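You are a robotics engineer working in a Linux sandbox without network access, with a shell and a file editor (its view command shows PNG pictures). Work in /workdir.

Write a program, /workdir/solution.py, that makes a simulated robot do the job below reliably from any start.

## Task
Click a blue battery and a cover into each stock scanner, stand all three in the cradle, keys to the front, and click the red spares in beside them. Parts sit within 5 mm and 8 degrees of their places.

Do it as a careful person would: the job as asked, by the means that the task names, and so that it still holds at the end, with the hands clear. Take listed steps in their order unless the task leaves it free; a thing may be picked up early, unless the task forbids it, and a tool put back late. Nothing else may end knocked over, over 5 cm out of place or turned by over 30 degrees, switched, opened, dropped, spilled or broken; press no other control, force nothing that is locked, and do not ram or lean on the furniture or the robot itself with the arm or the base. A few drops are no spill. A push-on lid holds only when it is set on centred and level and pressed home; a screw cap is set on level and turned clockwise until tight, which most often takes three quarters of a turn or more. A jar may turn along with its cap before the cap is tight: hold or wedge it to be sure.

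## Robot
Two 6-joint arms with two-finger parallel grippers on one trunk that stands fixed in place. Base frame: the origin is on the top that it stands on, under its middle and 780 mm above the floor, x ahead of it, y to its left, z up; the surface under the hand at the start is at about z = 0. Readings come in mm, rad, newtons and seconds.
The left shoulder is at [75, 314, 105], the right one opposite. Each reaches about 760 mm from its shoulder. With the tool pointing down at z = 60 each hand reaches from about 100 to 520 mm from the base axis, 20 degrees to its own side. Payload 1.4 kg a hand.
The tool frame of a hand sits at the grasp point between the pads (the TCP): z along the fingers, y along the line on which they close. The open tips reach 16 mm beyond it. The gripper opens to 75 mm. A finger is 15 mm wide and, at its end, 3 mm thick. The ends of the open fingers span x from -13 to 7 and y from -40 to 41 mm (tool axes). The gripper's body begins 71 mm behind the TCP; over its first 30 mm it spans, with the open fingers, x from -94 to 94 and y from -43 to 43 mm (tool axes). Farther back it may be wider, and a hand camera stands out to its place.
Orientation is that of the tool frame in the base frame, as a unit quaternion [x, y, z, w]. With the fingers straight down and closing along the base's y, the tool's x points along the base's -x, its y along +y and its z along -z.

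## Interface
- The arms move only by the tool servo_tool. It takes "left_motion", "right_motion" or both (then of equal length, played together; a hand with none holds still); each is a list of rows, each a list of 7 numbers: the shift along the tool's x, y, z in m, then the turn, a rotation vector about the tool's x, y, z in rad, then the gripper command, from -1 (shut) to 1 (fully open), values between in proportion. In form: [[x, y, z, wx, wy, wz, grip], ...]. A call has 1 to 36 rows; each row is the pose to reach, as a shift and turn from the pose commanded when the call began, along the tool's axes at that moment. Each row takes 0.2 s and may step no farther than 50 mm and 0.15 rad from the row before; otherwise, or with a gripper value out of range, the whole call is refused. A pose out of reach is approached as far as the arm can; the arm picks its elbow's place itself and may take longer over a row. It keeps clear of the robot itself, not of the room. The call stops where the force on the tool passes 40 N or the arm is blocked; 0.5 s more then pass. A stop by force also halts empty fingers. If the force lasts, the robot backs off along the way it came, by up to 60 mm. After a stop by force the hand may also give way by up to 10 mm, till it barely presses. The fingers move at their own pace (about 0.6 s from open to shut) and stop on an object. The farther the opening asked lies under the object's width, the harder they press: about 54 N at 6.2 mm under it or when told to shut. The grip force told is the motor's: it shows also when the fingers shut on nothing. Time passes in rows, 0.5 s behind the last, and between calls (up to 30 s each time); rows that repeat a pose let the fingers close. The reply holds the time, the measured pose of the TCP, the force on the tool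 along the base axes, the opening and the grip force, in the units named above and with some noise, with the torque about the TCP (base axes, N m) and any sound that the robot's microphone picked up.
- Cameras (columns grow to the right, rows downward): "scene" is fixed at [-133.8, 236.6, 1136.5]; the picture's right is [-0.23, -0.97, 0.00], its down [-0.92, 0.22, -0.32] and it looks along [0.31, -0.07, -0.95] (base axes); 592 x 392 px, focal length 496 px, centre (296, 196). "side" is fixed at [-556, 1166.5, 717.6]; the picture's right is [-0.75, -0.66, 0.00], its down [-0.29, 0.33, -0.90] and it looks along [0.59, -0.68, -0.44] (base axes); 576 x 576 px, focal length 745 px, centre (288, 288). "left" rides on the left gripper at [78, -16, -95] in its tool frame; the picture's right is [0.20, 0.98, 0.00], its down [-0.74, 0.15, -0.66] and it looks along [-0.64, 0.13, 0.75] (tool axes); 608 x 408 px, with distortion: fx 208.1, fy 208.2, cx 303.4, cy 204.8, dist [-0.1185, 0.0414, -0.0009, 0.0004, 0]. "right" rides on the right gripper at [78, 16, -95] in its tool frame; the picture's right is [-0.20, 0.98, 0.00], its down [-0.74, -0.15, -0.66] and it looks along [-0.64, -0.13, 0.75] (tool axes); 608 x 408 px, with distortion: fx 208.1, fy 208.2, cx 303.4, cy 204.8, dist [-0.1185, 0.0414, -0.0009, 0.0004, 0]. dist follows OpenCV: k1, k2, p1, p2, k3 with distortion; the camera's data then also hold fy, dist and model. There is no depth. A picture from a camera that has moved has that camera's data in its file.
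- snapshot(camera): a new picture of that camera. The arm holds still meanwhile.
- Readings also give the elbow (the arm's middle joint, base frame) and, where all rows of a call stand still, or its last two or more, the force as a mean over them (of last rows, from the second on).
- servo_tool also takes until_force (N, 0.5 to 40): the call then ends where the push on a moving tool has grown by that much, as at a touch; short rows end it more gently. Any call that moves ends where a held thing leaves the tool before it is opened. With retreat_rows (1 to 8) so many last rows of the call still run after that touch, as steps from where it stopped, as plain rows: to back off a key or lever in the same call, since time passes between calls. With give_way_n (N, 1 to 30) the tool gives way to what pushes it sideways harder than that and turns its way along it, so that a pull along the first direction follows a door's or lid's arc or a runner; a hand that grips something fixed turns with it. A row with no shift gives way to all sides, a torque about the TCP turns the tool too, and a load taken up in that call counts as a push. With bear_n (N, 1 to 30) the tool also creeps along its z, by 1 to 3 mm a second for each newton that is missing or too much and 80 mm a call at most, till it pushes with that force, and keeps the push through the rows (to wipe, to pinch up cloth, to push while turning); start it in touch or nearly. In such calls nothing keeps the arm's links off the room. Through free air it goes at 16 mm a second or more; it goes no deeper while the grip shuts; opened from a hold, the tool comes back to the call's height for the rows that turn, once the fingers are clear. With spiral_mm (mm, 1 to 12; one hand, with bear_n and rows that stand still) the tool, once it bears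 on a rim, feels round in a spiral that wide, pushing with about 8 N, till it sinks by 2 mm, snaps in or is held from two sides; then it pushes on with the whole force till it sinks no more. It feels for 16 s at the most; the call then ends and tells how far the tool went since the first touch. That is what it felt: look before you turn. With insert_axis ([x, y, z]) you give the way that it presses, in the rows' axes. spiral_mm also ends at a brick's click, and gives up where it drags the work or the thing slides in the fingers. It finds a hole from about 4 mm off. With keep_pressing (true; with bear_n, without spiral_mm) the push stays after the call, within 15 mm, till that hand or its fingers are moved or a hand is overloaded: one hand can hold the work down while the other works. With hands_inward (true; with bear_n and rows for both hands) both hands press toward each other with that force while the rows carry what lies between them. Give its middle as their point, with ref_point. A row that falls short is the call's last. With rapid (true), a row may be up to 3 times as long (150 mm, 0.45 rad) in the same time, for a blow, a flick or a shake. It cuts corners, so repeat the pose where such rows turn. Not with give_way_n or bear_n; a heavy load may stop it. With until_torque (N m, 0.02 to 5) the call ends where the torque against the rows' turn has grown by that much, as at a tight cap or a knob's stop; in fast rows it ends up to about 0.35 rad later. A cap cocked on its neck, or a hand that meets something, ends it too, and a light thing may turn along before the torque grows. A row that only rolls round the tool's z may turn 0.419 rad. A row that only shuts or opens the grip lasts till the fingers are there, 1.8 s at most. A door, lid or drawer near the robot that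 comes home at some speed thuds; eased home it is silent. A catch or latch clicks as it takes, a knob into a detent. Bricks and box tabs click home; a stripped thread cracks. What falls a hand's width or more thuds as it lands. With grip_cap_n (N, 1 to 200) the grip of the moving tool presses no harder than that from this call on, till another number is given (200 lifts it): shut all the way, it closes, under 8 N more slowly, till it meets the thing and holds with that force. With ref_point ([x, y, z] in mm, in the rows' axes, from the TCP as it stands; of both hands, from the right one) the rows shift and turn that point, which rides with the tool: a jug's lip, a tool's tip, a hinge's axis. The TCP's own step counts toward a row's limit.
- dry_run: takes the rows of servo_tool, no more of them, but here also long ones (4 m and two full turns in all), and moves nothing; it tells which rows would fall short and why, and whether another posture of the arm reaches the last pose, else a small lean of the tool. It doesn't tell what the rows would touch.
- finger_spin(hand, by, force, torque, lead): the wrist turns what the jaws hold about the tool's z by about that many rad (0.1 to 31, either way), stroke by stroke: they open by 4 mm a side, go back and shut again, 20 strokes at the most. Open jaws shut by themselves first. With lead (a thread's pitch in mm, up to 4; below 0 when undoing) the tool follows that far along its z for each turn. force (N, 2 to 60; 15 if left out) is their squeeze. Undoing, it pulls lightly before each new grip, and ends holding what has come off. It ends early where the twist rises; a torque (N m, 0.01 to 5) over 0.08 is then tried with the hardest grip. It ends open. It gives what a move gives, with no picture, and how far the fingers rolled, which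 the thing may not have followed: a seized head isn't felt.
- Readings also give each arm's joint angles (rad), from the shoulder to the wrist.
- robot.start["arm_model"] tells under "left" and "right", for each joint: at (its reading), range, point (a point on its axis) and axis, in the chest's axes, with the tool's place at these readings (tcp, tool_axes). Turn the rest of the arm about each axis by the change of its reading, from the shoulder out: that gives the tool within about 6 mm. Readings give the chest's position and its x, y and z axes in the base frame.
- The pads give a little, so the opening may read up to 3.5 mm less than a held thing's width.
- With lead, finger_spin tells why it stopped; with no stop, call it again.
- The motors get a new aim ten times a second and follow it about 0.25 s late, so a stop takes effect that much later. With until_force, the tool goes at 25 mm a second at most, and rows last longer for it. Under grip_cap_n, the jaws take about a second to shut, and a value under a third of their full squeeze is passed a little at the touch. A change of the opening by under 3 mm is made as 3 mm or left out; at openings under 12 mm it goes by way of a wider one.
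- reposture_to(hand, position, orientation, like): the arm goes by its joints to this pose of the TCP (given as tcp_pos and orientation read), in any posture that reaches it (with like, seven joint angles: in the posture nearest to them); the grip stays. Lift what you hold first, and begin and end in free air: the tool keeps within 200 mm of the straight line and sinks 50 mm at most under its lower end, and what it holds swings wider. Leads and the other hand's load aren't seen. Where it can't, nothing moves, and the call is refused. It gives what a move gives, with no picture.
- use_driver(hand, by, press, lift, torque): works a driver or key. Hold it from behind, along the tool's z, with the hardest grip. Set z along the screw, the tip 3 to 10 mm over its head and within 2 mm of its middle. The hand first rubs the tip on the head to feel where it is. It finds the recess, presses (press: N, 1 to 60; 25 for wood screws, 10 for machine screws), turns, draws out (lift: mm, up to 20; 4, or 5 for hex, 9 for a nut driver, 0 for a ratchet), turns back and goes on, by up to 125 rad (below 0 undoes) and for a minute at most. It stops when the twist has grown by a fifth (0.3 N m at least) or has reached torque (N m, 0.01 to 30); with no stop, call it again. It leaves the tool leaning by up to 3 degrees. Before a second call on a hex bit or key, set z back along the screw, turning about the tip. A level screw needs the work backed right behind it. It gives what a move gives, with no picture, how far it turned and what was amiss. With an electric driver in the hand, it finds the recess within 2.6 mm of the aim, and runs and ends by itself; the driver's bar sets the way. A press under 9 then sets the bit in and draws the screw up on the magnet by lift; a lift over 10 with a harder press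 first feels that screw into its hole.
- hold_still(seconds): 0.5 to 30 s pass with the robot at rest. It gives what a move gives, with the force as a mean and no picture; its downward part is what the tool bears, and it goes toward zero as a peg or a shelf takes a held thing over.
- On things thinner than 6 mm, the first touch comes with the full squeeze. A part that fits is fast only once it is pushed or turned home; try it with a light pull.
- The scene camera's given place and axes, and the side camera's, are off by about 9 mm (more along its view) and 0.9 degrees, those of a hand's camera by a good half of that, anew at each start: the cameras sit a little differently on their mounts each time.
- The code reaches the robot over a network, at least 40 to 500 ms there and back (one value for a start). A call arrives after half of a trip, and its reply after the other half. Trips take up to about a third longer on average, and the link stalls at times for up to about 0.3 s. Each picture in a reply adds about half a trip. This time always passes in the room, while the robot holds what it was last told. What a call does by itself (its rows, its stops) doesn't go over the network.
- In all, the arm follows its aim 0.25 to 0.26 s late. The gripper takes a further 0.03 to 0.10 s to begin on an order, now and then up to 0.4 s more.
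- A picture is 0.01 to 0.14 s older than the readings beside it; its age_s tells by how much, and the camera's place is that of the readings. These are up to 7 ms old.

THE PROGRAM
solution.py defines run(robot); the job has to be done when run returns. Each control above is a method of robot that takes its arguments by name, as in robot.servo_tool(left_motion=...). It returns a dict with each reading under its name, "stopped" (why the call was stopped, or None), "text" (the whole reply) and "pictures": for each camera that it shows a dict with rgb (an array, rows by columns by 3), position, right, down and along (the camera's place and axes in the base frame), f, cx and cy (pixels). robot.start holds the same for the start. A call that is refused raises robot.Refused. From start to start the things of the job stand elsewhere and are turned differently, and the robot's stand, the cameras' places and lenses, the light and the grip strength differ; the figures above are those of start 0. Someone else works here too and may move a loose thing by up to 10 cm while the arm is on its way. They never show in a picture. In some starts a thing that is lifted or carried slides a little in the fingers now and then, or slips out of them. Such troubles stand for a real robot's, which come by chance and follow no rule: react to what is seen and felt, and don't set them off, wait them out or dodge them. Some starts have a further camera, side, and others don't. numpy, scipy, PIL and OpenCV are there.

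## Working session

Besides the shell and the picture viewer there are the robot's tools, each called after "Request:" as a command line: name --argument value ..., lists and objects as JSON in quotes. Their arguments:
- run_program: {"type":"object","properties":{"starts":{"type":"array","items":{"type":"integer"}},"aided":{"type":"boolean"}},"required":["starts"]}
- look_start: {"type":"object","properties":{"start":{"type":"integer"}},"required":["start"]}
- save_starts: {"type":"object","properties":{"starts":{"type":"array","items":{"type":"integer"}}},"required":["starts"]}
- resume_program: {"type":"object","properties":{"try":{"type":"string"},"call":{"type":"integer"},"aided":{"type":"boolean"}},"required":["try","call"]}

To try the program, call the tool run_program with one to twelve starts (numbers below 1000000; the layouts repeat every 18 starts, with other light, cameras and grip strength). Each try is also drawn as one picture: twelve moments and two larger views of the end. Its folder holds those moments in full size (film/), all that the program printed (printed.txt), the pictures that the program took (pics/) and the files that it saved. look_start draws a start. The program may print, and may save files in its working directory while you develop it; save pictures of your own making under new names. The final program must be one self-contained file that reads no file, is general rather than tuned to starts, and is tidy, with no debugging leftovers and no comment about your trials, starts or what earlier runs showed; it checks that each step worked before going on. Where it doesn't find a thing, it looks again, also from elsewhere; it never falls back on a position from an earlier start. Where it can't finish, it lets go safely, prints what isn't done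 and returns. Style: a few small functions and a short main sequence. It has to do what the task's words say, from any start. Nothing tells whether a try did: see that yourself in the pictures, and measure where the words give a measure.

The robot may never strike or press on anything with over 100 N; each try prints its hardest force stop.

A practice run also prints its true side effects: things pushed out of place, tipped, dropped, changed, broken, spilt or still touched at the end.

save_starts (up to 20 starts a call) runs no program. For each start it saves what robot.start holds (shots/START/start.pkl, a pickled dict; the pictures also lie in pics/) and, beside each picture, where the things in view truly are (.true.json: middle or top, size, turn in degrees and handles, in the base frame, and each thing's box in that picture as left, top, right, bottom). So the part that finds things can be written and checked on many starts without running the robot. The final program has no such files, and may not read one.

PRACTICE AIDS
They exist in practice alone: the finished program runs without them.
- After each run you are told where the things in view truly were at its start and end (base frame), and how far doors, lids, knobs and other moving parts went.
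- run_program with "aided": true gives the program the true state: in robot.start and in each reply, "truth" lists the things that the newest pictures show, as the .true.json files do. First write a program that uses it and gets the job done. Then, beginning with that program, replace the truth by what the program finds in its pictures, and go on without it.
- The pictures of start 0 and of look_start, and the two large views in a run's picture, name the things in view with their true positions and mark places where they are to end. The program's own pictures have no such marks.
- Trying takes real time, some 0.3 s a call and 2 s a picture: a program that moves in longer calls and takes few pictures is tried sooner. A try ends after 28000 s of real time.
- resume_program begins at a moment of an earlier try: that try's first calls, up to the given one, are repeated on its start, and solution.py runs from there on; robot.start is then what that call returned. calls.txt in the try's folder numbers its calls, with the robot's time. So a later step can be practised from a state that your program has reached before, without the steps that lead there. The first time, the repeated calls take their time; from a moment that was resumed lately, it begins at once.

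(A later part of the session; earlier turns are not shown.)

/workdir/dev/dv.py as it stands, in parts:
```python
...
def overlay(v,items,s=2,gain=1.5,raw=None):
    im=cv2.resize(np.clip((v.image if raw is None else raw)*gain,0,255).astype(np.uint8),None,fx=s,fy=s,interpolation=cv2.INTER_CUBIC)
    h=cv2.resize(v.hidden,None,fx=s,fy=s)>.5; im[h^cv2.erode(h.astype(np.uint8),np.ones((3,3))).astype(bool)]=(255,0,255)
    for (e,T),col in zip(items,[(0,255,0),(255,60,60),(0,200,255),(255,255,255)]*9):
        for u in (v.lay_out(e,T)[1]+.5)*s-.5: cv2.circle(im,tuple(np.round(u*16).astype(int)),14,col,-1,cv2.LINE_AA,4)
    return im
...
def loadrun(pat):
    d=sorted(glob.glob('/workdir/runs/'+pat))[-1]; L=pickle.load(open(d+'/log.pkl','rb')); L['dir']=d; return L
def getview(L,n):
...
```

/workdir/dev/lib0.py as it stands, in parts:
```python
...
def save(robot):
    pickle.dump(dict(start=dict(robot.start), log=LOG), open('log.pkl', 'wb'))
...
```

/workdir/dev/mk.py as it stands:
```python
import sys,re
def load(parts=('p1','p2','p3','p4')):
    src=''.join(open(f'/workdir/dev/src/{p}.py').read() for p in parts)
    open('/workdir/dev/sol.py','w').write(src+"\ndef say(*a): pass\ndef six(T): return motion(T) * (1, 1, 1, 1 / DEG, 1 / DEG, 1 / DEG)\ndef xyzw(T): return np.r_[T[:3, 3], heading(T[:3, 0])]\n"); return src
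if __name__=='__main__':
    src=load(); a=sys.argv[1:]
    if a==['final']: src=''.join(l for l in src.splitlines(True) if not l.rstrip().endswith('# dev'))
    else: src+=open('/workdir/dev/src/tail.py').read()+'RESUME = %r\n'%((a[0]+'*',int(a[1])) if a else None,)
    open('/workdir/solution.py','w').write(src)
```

Request:
run_program --starts '[6,4]' --aided true

```text
start 6: the program ran to its end; ended at 207 s after 102 calls; force stops 0; side effects: none; picture: runs/021_start6/film.png
truly, at the start (base frame, mm): stock scanner middle [425.0, 535.0, 21.0], turned -88.0 degrees; stock scanner middle [423.0, 635.0, 21.0], turned -93.0 degrees; stock scanner middle [263.0, 585.0, 21.0], turned -89.0 degrees; scanner battery middle [217.0, -160.0, 15.0], turned -87.0 degrees; scanner battery middle [219.0, -240.0, 15.0], turned -94.0 degrees; scanner battery middle [289.0, -153.0, 15.0], turned 94.0 degrees; spare battery middle [301.0, -240.0, 18.0], turned -92.0 degrees; spare battery middle [381.0, -160.0, 18.0], turned -85.0 degrees; battery cover middle [381.0, -245.0, 17.0], turned -90.0 degrees; battery cover middle [467.0, -162.0, 17.0], turned -90.0 degrees; battery cover middle [469.0, -245.0, 17.0], turned -90.0 degrees; rubber stamp middle [250.0, -320.0, 39.0], turned -90.0 degrees; price checker middle [612.0, -345.0, 104.0], turned -90.0 degrees; block of goods-in forms middle [265.0, -460.0, 5.0], turned -90.0 degrees; scanner cradle middle [243.0, 270.0, 30.0], turned -90.0 degrees; shampoo bottle middle [655.0, -181.0, 160.0], turned -88.0 degrees
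truly, at the end (base frame, mm): stock scanner middle [275.0, -7.0, 21.0], turned 179.0 degrees; stock scanner middle [423.0, 635.0, 21.0], turned -93.0 degrees; stock scanner middle [199.0, -8.0, 21.0], turned 179.0 degrees; scanner battery middle [217.0, -160.0, 15.0], turned -87.0 degrees; scanner battery middle [219.0, -240.0, 15.0], turned -94.0 degrees; scanner battery middle [289.0, -153.0, 15.0], turned 94.0 degrees; spare battery middle [301.0, -240.0, 18.0], turned -92.0 degrees; spare battery middle [381.0, -160.0, 18.0], turned -85.0 degrees; battery cover middle [381.0, -245.0, 17.0], turned -90.0 degrees; battery cover middle [467.0, -162.0, 17.0], turned -90.0 degrees; battery cover middle [469.0, -245.0, 17.0], turned -90.0 degrees; rubber stamp middle [250.0, -320.0, 39.0], turned -90.0 degrees; block of goods-in forms middle [265.0, -460.0, 5.0], turned -90.0 degrees; scanner cradle middle [243.0, 270.0, 30.0], turned -90.0 degrees; price checker middle [612.0, -345.0, 104.0], turned -90.0 degrees; lab beaker middle [395.0, 725.0, 48.0], turned -180.0 degrees
truly, parts that move: price checker switch slides from 0 (shut) to 14 (open) mm: 0 at the start, 0 to 0 on the way, 0 at the end; flip lid turns from 0 (shut) to 165 (open) degrees: 0 at the start, 0 to 0 on the way, 0 at the end; flip lid turns from 0 (shut) to 165 (open) degrees: 0 at the start, 0 to 0 on the way, 0 at the end; flip lid turns from 0 (shut) to 165 (open) degrees: 0 at the start, 0 to 0 on the way, 0 at the end; flip lid turns from 0 (shut) to 165 (open) degrees: 0 at the start, 0 to 0 on the way, 0 at the end; kitchen scale tare button slides from 0 (shut) to 2 (open) mm: -0 at the start, -0 to -0 on the way, -0 at the end
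lay_out: the empty scanner is not where it was
lay_out: the empty scanner is not where it was
lay_out: the empty scanner is not where it was
lay_out: the empty scanner is not where it was
lay_out: the empty scanner is not where it was
not done: ['lay_out', 'fit', 'fit', 'fit', 'fit', 'fit', 'fit', 'stand', 'stand', 'stand', 'add_spare', 'add_spare']

start 4: the program ran to its end; ended at 1052 s after 566 calls; force stops 0; side effects: battery is still touched; picture: runs/021_start4/film.png
truly, at the start (base frame, mm): stock scanner middle [425.0, 535.0, 21.0], turned -88.0 degrees; stock scanner middle [423.0, 635.0, 21.0], turned -93.0 degrees; stock scanner middle [208.0, 576.0, 21.0], turned -149.0 degrees; scanner battery middle [228.0, -149.0, 15.0], turned 92.0 degrees; scanner battery middle [206.0, -241.0, 15.0], turned -31.0 degrees; scanner battery middle [299.0, -160.0, 15.0], turned -88.0 degrees; spare battery middle [301.0, -240.0, 18.0], turned -92.0 degrees; spare battery middle [381.0, -160.0, 18.0], turned -85.0 degrees; battery cover middle [389.0, -243.0, 17.0], turned 11.0 degrees; battery cover middle [482.0, -151.0, 17.0], turned 27.0 degrees; battery cover middle [469.0, -245.0, 17.0], turned -90.0 degrees; rubber stamp middle [250.0, -320.0, 39.0], turned -90.0 degrees; price checker middle [612.0, -345.0, 104.0], turned -90.0 degrees; scanner cradle middle [243.0, 270.0, 30.0], turned -90.0 degrees; block of goods-in forms middle [265.0, -460.0, 5.0], turned -90.0 degrees; ticket printer switch middle [525.0, -524.0, 103.0], slid to 0.0 (shut 0.0, open 14.0)
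truly, at the end (base frame, mm): stock scanner middle [250.0, 330.0, 95.0], turned -90.0 degrees; stock scanner middle [250.0, 255.0, 95.0], turned -90.0 degrees; stock scanner middle [250.0, 406.0, 95.0], turned -90.0 degrees; scanner battery middle [265.0, 255.0, 106.0], turned -90.0 degrees; scanner battery middle [265.0, 406.0, 106.0], turned 90.0 degrees; scanner battery middle [265.0, 330.0, 106.0], turned 90.0 degrees; spare battery middle [243.0, 182.0, 30.0], turned -90.0 degrees; spare battery middle [202.0, 144.0, 133.0], turned -19.0 degrees; battery cover middle [267.0, 330.0, 106.0], turned 90.0 degrees; battery cover middle [267.0, 255.0, 106.0], turned 90.0 degrees; battery cover middle [267.0, 406.0, 106.0], turned 90.0 degrees; kit board middle [345.0, 200.0, 4.0], turned -90.0 degrees; scanner cradle middle [243.0, 270.0, 30.0], turned -90.0 degrees; leaflet middle [433.0, 267.0, 133.0], turned -87.0 degrees; lab beaker middle [395.0, 725.0, 48.0], turned -180.0 degrees; conditioner bottle middle [589.0, 148.0, 161.0], turned -96.0 degrees
truly, parts that move: ticket printer switch slides from 0 (shut) to 14 (open) mm: 0 at the start, 0 to 0 on the way, 0 at the end; price checker switch slides from 0 (shut) to 14 (open) mm: 0 at the start, 0 to 0 on the way, 0 at the end; kitchen scale tare button slides from 0 (shut) to 2 (open) mm: -0 at the start, -0 to -0 on the way, -0 at the end; flip lid turns from 0 (shut) to 165 (open) degrees: 0 at the start, 0 to 0 on the way, 0 at the end
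lay_out: the empty scanner is not where it was
blue battery [ 213. -242.] on 0 True 6
blue battery [ 234. -149.] on 1 True 14
blue battery [ 305. -159.] on 2 True 14
cover [ 397. -237.] on 0 False 30
cover [ 397. -237.] on 1 False 30
cover [ 397. -237.] on 2 True 14
cover [ 477. -238.] on 0 True 14
cover [ 486. -142.] on 1 True 6
red spare [204.  -5.] on 3 True 14
red spare [ 387. -153.] on 3 False 30
add_spare: the red spare does not click
add_spare: the cradle is not where it was
add_spare: the cradle cannot be found
(robot))
    ~~~~~^^^^^^^^^^^^^^^
  File "solution.py", line 1178, in run
    while steps and attempt(bench, *steps[0]):
                    ~~~~~~~^^^^^^^^^^^^^^^^^^
  File "solution.py", line 1163, in attempt
    step(bench, *details)
    ~~~~^^^^^^^^^^^^^^^^^
  File "solution.py", line 1151, in add_spare
    fetch(bench, bench.right, SPARE, bench.cradle.pose @ pose(bench.bays[0]), bench.cradle)
                                     ^^^^^^^^^^^^
  File "solution.py", line 681, in cradle
    return max(self.all(CRADLE), key=lambda part: part.share)
ValueError: max() iterable argument is empty
```

```bash
cd /workdir/runs; grep -v "  obs" 021_start6/dev.txt | cut -c1-200 | sed -n '18,200p'
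```

```text
[14]  note cover 0.93 [ 464.8 -175.6    8.3   -2.6]
[14]  note cover 0.83 [ 465.8 -256.     8.2   -1.8]
[16]  note blue battery 0.75 [ 288.3 -158.3    4.2    2.8]
[16]  note red spare 1.00 [ 299.8 -244.7    6.7   -3.5]
[16]  note red spare 0.77 [ 382.9 -167.     3.5    3.7]
[16]  note cover 0.85 [ 467.9 -172.7    4.1   -1.6]
[16]  note cover 0.83 [ 380.3 -253.4    6.7   -0.9]
[16]  note cover 0.78 [ 466.5 -255.4    6.9   -0.8]
[18]  note blue battery 1.00 [ 216.1 -243.7    6.   175.1]
[18]  note blue battery 0.76 [ 287.8 -157.1    4.9    3.7]
[18]  note blue battery 0.75 [ 217.8 -163.5    3.2    1.7]
[18]  note red spare 1.00 [ 298.4 -246.2    7.7   -3.4]
[18]  note red spare 0.96 [ 381.8 -167.1    5.3    3.4]
[18]  note cover 0.81 [ 374.  -254.3   12.8   -1.2]
[18]  note cover 0.75 [ 386.9 -169.9    9.5   -1. ]
[19] MAP empty scanner [281.8 575.3   9.1  -0.6] 0.89
[19] MAP empty scanner [444.7 622.3   6.4  -4.8] 0.90
[19] MAP empty scanner [442.7 521.1   8.4   0.5] 0.87
[19] MAP cradle [255.  267.8   8.1  -1.6] 0.98
[19] MAP card [322.1 231.2   5.   -0.9] 1.00
[19] MAP blue battery [ 289.2 -159.3    4.6    2.7] 1.00
[19] MAP blue battery [ 217.4 -164.5    4.2    1.6] 1.00
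[19] MAP red spare [ 380.8 -168.4    5.5    3.6] 1.00
[19] MAP red spare [ 298.8 -246.6    6.7   -3.4] 1.00
[19] MAP cover [ 376.2 -253.6    8.8   -1.1] 0.83
[19] MAP cover [ 466.1 -256.2    6.6   -0.8] 0.83
[19] MAP cover [ 466.  -173.2    5.9   -1.6] 0.93
[19] MAP blue battery [ 217.3 -244.7    6.   174.7] 1.00
[19] STEP lay_out
[22] locate empty scanner 0.83
[25] locate empty scanner 0.80
[27]     left t=59 {'until_force': 12} p [267.1, 574.6, 27.7] F [1.2, 0.6, -0.6] w 65.0 | 
[28] grasp empty scanner [  0.   0.  18.   0. 180.   0.] [ 0.1  0.5 -0.   0.  -0.   0.5]
[30] inhand empty scanner 0.67 [-0.4  0.8  0.  -0.2  0.2 -0.1]
[32] inhand empty scanner 0.63 [ 0.  -0.   0.  -0.2  0.   0. ]
[35] inhand empty scanner 0.65 [-0.   0.1 -0.3  0.1  0.3  0.1]
[37]     left t=78 {'until_force': 8} p [211.6, -0.1, 31.3] F [1.4, -1.0, -1.4] w 53.5 | stopped in row 3 (left hand): TOUCH
[37] put [ 0.7 -0.4  6.4  0.1 -0.2 -0.1]
[40] locate empty scanner 0.92
[40] STEP lay_out
[44] locate empty scanner 0.94
[48] locate empty scanner 0.81
[52]     left t=103 {'until_force': 12} p [449.5, 528.2, 26.9] F [-0.8, -0.1, 1.1] w 65.5 | 
[53] grasp empty scanner [ 20.    0.   18.5   0.  170.    0. ] [-0.1  0.2  0.6  0.3  0.3  0.1]
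[55] inhand empty scanner 0.56 [-0.1  0.3 -0.2 -0.3  0.   0.2]
[57] inhand empty scanner 0.65 [-0.2 -0.1 -0.2 -0.2  0.3 -0. ]
[60] inhand empty scanner 0.84 [ 1.   0.2 -2.5 -0.1 -2.8 -0.2]
[63]     left t=128 {'until_force': 8} p [283.2, -21.0, 31.7] F [-1.0, 1.0, -1.5] w 53.5 | stopped in row 3 (left hand): TOUCH
[63] put [-0.3 -0.7  5.5  0.1 -0.1  0. ]
[66] locate empty scanner 0.98
[66] STEP lay_out
[66] pull [-90.  -31.5  -0. ] [-23.7  -9.1  36.   -0.  178.5  23.5]
[71] locate empty scanner 0.65
[71] TROUBLE the empty scanner is not where it was
[72] STEP lay_out
[74]  note empty scanner 0.93 [442.7 632.8   7.1  -4.1]
[74] pull [-90.  -31.5  -0. ] [-23.7  -9.1  36.   -0.  178.5  23.5]
[78] locate empty scanner 0.64
[78] TROUBLE the empty scanner is not where it was
[79] STEP lay_out
[81]  note empty scanner 0.95 [446.7 628.1   3.9  -4.2]
[81] pull [-90.  -31.5  -0. ] [-23.7  -9.1  36.   -0.  178.5  23.5]
[85] locate empty scanner 0.63
[85] TROUBLE the empty scanner is not where it was
[86] STEP lay_out
[88]  note empty scanner 0.93 [445.1 627.3   4.3  -4.3]
[88] pull [-90.  -31.5  -0. ] [-23.7  -9.1  36.   -0.  178.5  23.5]
[92] locate empty scanner 0.59
[92] TROUBLE the empty scanner is not where it was
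[93] STEP lay_out
[95]  note empty scanner 0.94 [444.4 625.5   4.2  -4.1]
[95] pull [-90.  -31.5  -0. ] [-23.7  -9.1  36.   -0.  178.5  23.5]
[99] locate empty scanner 0.55
[99] TROUBLE the empty scanner is not where it was
[102] cpu 32.191433291
```

```bash
cd /workdir/runs; grep -n "STEP\|cpu" 021_start4/dev.txt | tr '\n' ' '; echo; awk '/STEP add_spare/{c++} c>=2' 021_start4/dev.txt | cut -c1-230 | head -70
```

```text
1:[0] STEP explore 69:[19] STEP lay_out 83:[40] STEP lay_out 101:[67] STEP lay_out 113:[84] STEP lay_out 129:[106] STEP fit 150:[134] STEP fit 173:[164] STEP fit 196:[193] STEP fit 260:[265] STEP fit 285:[300] STEP fit 306:[330] STEP stand 330:[374] STEP stand 354:[416] STEP stand 378:[459] STEP add_spare 414:[511] STEP add_spare 444:[550] STEP add_spare 453:[556] STEP add_spare 459:[565] STEP add_spare 477:[566] cpu 42.951730600000005 
[511] STEP add_spare
[515] locate red spare 1.00
[515]   obs red spare [ 387.4 -153.7    3.8    6.9] miss [-1.  -3.2 -0.8 -0.6  0.4 -0.5] chi 1 dq [ 2.6  0.2  0.2 -1.8  3.6 -0.4]
[518] locate red spare 1.00
[518]   obs red spare [ 387.5 -154.1    3.7    6.7] miss [-0.4  1.  -0.4 -0.2  0.2  0.1] chi 1 dq [ 2.7  0.2  0.1 -2.   3.2 -0.5]
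[520]     right t=968 {'until_force': 12} p [384.4, -161.5, 32.0] F [0.4, -0.1, 0.9] w 45.0 | 
[522] grasp red spare [  0.   0.  24.   0. 180.   0.] [-0.5  0.6 -0.1  0.1 -0.2 -0.1]
[524] inhand red spare 0.95 [-0.5 -0.1 -0.4 -0.4 -0.1 -0. ]
[526] inhand red spare 0.95 [-0.   0.1  0.   0.3  0.   0. ]
[528] inhand red spare 0.90 [ 0.2 -0.3 -0.3 -0.5 -0.  -0.1]
[528] locate cradle 0.88
[528]   obs cradle [233.5 278.8   6.3   1.3] miss [ 4.8 -2.1  4.4  1.  -0.2  0.2] chi 7 dq [ 2.5  0.1  0.2 -1.9  3.5 -0.4]
[534] inhand red spare 0.95 [-0.2 -0.1  0.2 -0.3  0.1 -0.3]
[534] locate cradle 0.59
[534]   obs cradle [234.1 277.4   6.3   1.4] miss [ 0.4 -2.2 -1.3  1.   2.8  0.4] chi 23 dq [ 2.9  0.2  0.4 -1.9  3.5 -0.1]
[540] inhand red spare 0.95 [-0.1  0.2  0.1  0.4  0.1  0.3]
[540] locate cradle 0.52
[540]   obs cradle [235.4 277.3   6.1   1.9] miss [-4.2  0.   5.6  1.2  2.1  0.4] chi 18 dq [ 3.3 -0.1  0.2 -2.1  4.2 -0.1]
[543] over [-0.2 -0.6  8.1 -0.2  0.1 -0. ]
[544]     right t=1001 {'until_force': 6} p [249.3, 114.7, 50.4] F [-0.8, -0.5, 0.5] w 33.2 | stopped in row 2 (right hand): TOUCH
[544] touch [ 0.4 -0.4  0.7  0.1  0.1 -0.1]
[545]     right t=1004 {'bear_n': 14, 'insert_axis': [0.0037486232115020784, -0.011787193294707274, 0.9999235020231575]} p [248.0, 115.1, 47.3] F [1.7, 0.8, 13.5] w 33.2 | 
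[545] pressed [-1.   0.1 -2.3  0.7  0.1 -0. ]
[546]     right t=1008 {'bear_n': 22, 'insert_axis': [0.0041806631569217285, -0.02220742299313344, 0.9997446436063444]} p [247.5, 114.8, 46.0] F [2.1, 0.6, 20.2] w 33.2 | 
[546] pressed [-1.5 -0.1 -3.6  0.9  0.2 -0.1]
[547]     right t=1011 {'bear_n': 30, 'insert_axis': [0.0034505150921275837, -0.026407227182369045, 0.9996453132477248]} p [246.3, 113.2, 41.7] F [2.6, -0.9, 27.6] w 33.2 | 
[547] pressed [-2.8 -1.8 -7.9  0.9  0.4 -0.1]
[549]     right t=1014 {} p [246.6, 115.1, 74.5] F [1.6, 2.2, -0.8] w 33.2 | right hand out of reach, approached as far as the arm can: row 3 (row 3: joint 4 at its end (1 is at the shoulder); short by 6.0 mm and 0.0 rad)
[549] TROUBLE the red spare does not click
[550]     right t=1014 {} p [245.6, 113.8, 77.1] F [0.5, 1.8, 0.3] w 33.2 | right hand out of reach, approached as far as the arm can: row 1 (row 1: joint 4 at its end (1 is at the shoulder); short by 7.0 mm and 0.0 rad)
[550] STEP add_spare
[553] inhand red spare 0.95 [ 0.2 -0.2 -0.2 -0.2 -0.3 -0.2]
[553] locate cradle 0.84
[553]   obs cradle [235.2 276.5   6.7   1.9] miss [ 5.1  0.4  1.   0.3 -0.5 -0.8] chi 3 dq [ 3.2  0.1  0.2 -2.1  4.7  0. ]
[555] inhand red spare 0.95 [-0.1  0.1  0.1  0.2  0.1 -0.1]
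[555] locate cradle 0.66
[555]   obs cradle [235.6 276.4   6.7   1.6] miss [-4.9 -4.  10.2 -0.9 -3.2  0.2] chi 85 dq [ 3.2  0.1  0.3 -1.9  4.2 -0.2]
[555] TROUBLE the cradle is not where it was
[556]     right t=1023 {} p [250.8, 114.8, 76.6] F [0.4, -1.0, -1.1] w 33.2 | right hand out of reach, approached as far as the arm can: row 1 (row 1: joint 4 at its end (1 is at the shoulder); short by 6.0 mm and 0.0 rad)
[556] STEP add_spare
[559] inhand red spare 0.84 [-0.5  0.3  0.8  0.5  0.1  0.2]
[561] inhand red spare 0.90 [ 0.4 -0.2 -0.6 -0.5 -0.2  0.1]
[563] inhand red spare 0.81 [-0.1  0.2  0.   0.5  0.  -0.1]
[565] inhand red spare 0.65 [-0.   0.2  0.2  0.4 -0.1  0. ]
[565] TROUBLE the cradle cannot be found
[565] STEP add_spare
[566] Traceback (most recent call last):
  File "solution.py", line 1272, in run
    _main(_Proxy(robot))
    ~~~~~^^^^^^^^^^^^^^^
  File "solution.py", line 1178, in run
    while steps and attempt(bench, *steps[0]):
                    ~~~~~~~^^^^^^^^^^^^^^^^^^
  File "solution.py", line 1163, in attempt
    step(bench, *details)
    ~~~~^^^^^^^^^^^^^^^^^
  File "solution.py", line 1151, in add_spare
    fetch(bench, bench.right, SPARE, bench.cradle.pose @ pose(bench.bays[0]), bench.cradle)
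                                     ^^^^^^^^^^^^
  File "solution.py", line 681, in cradle
    return max(self.all(CRADLE), key=lambda part: part.share)
ValueError: max() iterable argument is empty

[566] cpu 42.951730600000005
```

```bash
cd /workdir/dev; grep MAP ../runs/021_start4/dev.txt; cat > t25.py <<'E'
from dv import *
import sys
L=loadrun(sys.argv[1]); ns=[int(x) for x in sys.argv[2:]]
ims=[]
for n in ns:
    v=getview(L,n); items=[]; best={}
    for e in L['log']:
        if e['name']=='fit' and e['pic'][0]==n and e['kind']:
            k=(e['kind'],tuple(np.round(e['T'][:3,3]/40)))
            if e['share']>best.get(k,{'share':.25})['share']: best[k]=e
    for e in best.values(): items.append((globals()[e['kind']].looks[e['look']],e['T']))
    print(n,[(e['kind'],round(float(e['share']),2)) for e in best.values()])
    ims.append(overlay(v,items,s=1.5,gain=1.4,raw=v.raw.astype(float)))
while len(ims)%2: ims.append(ims[0]*0)
Image.fromarray(np.vstack([np.hstack(ims[i:i+2]) for i in range(0,len(ims),2)])).save('/tmp/a.png')
E
cat > tr.py <<'E'
# truth at snapshots:  tr.py RUN from to key
from dv import *
import sys
L=loadrun(sys.argv[1]); a,b=map(int,sys.argv[2:4]); last=None
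for e in L['log']:
    if e['name']=='snapshot' and a<=e['n']<=b and e['truth']:
        cur=[(t['name'][:2]+t['name'][-3:],*[int(x) for x in t['centre']],t.get('yaw'),t.get('tilt')) for t in e['truth'] if any(k in t['name'] for k in sys.argv[4:])]
        print(e['n'],*[c for c in cur if not last or c not in last]); last=cur
E
python3 tr.py 021_start4 460 560 spare cradle; rm -f /tmp/a.png; python3 t25.py 021_start4 528 534 540 555
```

```text
[19] MAP empty scanner [195.8 584.5   7.3 -58.5] 0.92
[19] MAP empty scanner [410.4 646.3   5.5  -2.4] 0.88
[19] MAP empty scanner [412.9 545.7   5.8   2.5] 0.85
[19] MAP cradle [236.5 273.1   6.9   1.4] 0.97
[19] MAP card [329.9 266.1   4.3   4.2] 1.00
[19] MAP blue battery [ 233.7 -155.1    4.1    3. ] 1.00
[19] MAP blue battery [ 304.8 -164.8    4.2    3.2] 1.00
[19] MAP red spare [ 387.  -163.6    4.6    6.2] 1.00
[19] MAP red spare [ 307.6 -245.     7.    -1. ] 1.00
[19] MAP cover [ 396.4 -246.9    6.6  102.1] 1.00
[19] MAP cover [ 486.8 -154.1    7.4  118.3] 0.87
[19] MAP cover [ 476.2 -247.9    6.5    1.3] 0.83
[19] MAP blue battery [ 213.  -247.7    6.6   59.8] 1.00
463 ('spery', 301, -240, 18, -92.0, 0) ('spery', 381, -160, 18, -85.0, 0) ('scdle', 243, 270, 30, -90.0, 0)
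465
470 ('spery', 302, -240, 18, -92.0, 0)
472 ('spery', 302, -240, 51, -92.0, 0)
474 ('spery', 204, -10, 63, -90.0, 1)
479 ('spery', 204, -11, 18, -90.0, 0)
482
486
492 ('spery', 205, -11, 18, -90.0, 0)
494 ('spery', 204, -12, 52, -90.0, 0)
496 ('spery', 244, 181, 74, -89.0, 1)
499 ('spery', 243, 181, 49, -90.0, 2)
504 ('spery', 242, 181, 39, -90.0, 1)
515 ('spery', 243, 182, 30, -90.0, 0)
518
524
526 ('spery', 381, -160, 51, -85.0, 0)
528 ('spery', 267, 172, 82, -90.0, 12)
534 ('spery', 242, 123, 52, -90.0, 1)
540 ('spery', 245, 121, 37, -89.0, 1)
553 ('spery', 266, 163, 81, -89.0, 10)
555 ('spery', 245, 122, 51, -90.0, 1)
559 ('spery', 225, 195, 99, -19.0, 23)
528 [('SPARE', 0.9), ('CRADLE', 0.88)]
534 [('SPARE', 0.95), ('CRADLE', 0.59)]
540 [('SPARE', 0.95), ('CRADLE', 0.52)]
555 [('SPARE', 0.95), ('CRADLE', 0.66)]
```

View /tmp/a.png

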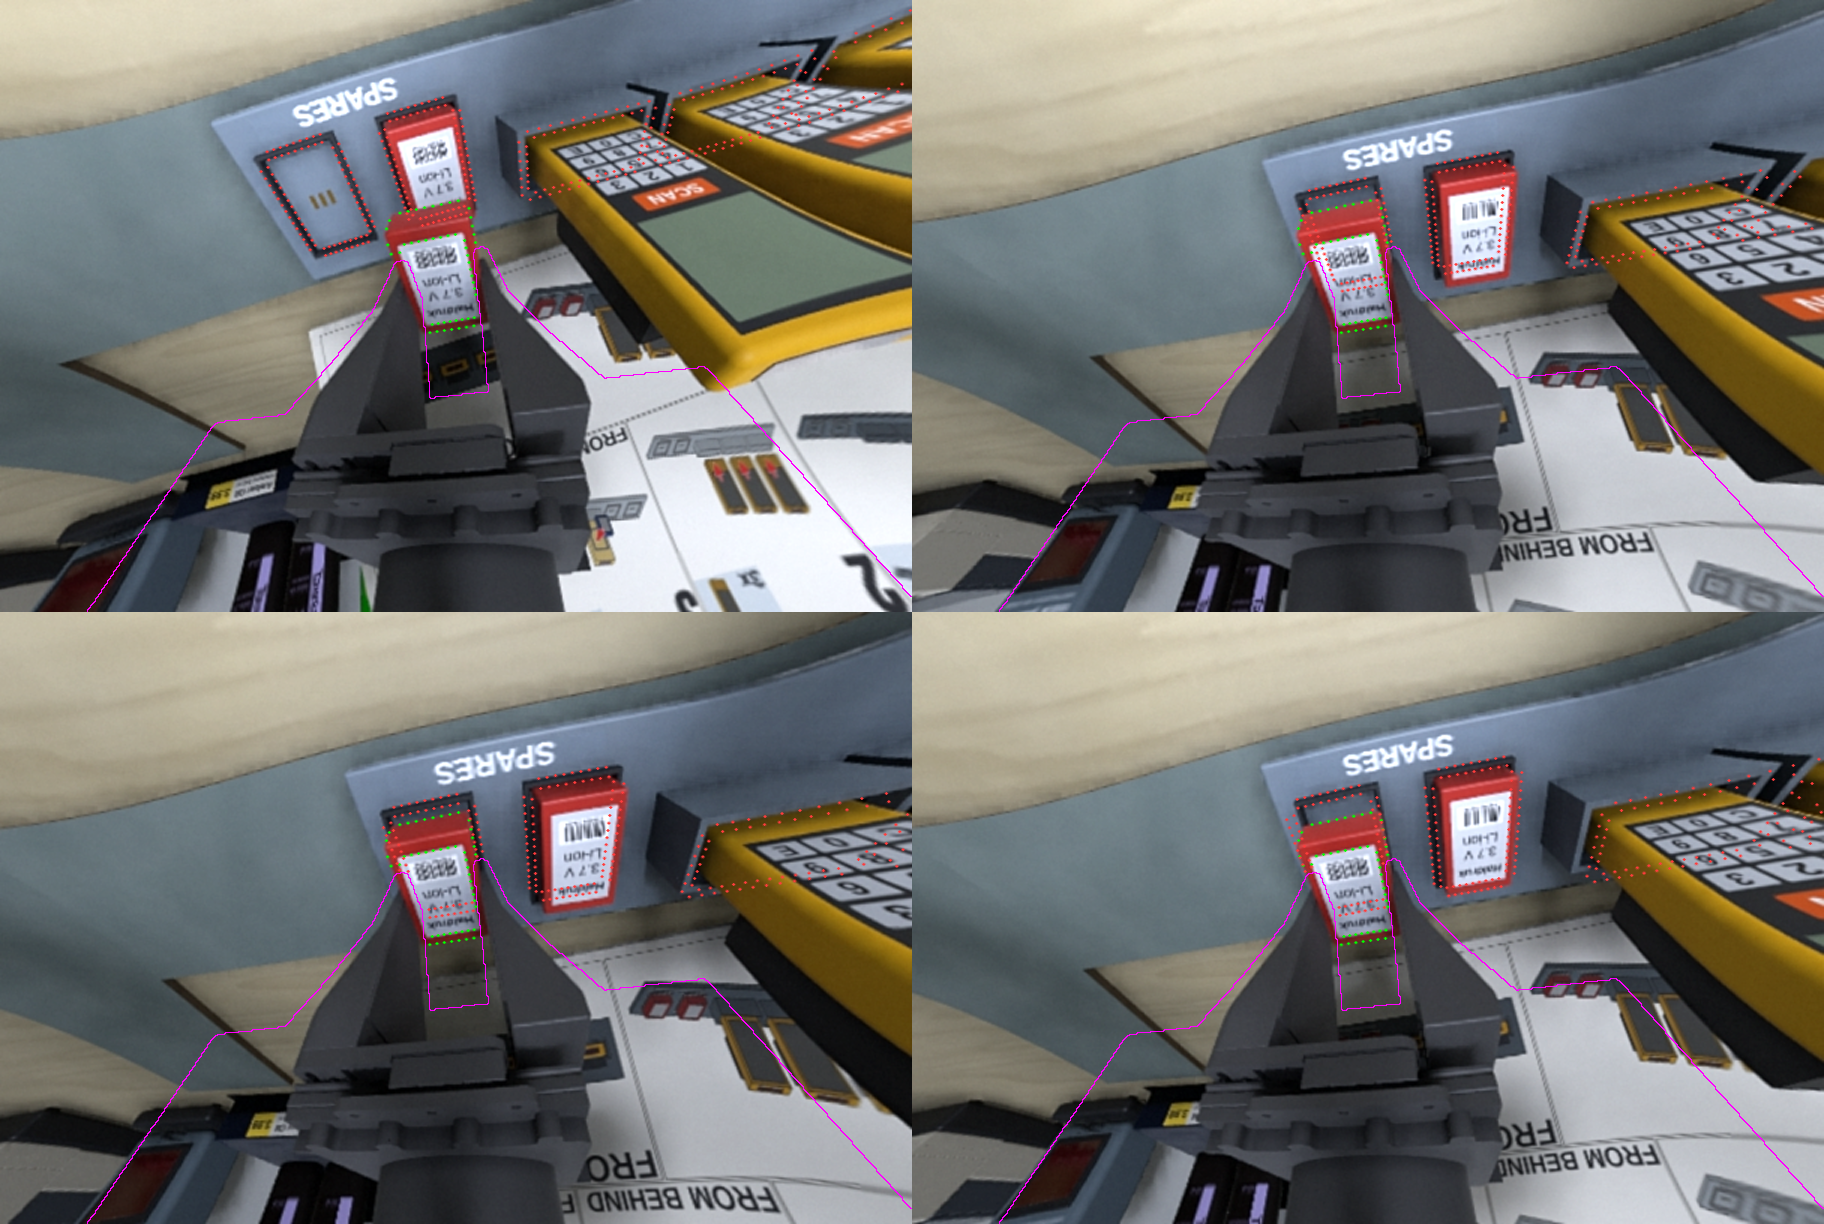

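```bash
cd /workdir/dev; awk -F'[][]' '$2>=66 && $2<=78' ../runs/021_start6/dev.txt | cut -c1-220; rm -f /tmp/a.png; python3 t25.py 021_start6 71 74
```

```text
[66] locate empty scanner 0.98
[66]   obs empty scanner [285.1 -17.5   6.  -91.7] miss [-0.9 -0.6  6.  -1.9 -0.8 -0.2] chi 8 dq [ 0.5 -0.  -0.5 -3.  -1.2  1.7]
[66] STEP lay_out
[66] pull [-90.  -31.5  -0. ] [-23.7  -9.1  36.   -0.  178.5  23.5]
[71] locate empty scanner 0.65
[71]   obs empty scanner [447.9 628.4   6.1  -4.2] miss [-2.4  4.3 -2.   4.2 -0.4 -0.4] chi 51 dq [ 0.6  0.  -0.5 -3.1 -0.7  1.7]
[71] TROUBLE the empty scanner is not where it was
[72] STEP lay_out
[74]  note empty scanner 0.93 [442.7 632.8   7.1  -4.1]
[74]   obs empty scanner [447.9 628.4   6.1  -4.2] miss [-5.5  4.1  1.   1.7  0.2  0.1] chi 8 dq [ 0.6  0.  -0.5 -3.1 -0.7  1.7]
[74] pull [-90.  -31.5  -0. ] [-23.7  -9.1  36.   -0.  178.5  23.5]
[78] locate empty scanner 0.64
[78]   obs empty scanner [446.3 627.5   5.6  -4.1] miss [ 1.3  0.7 -1.6  3.8 -0.  -0.4] chi 45 dq [ 0.7  0.  -0.2 -3.2 -1.3  1.9]
[78] TROUBLE the empty scanner is not where it was
71 [('EMPTY', 0.65), ('EMPTY', 0.4), ('EMPTY', 0.29)]
74 [('EMPTY', 0.93), ('EMPTY', 0.6), ('EMPTY', 0.45), ('EMPTY', 0.45)]
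```

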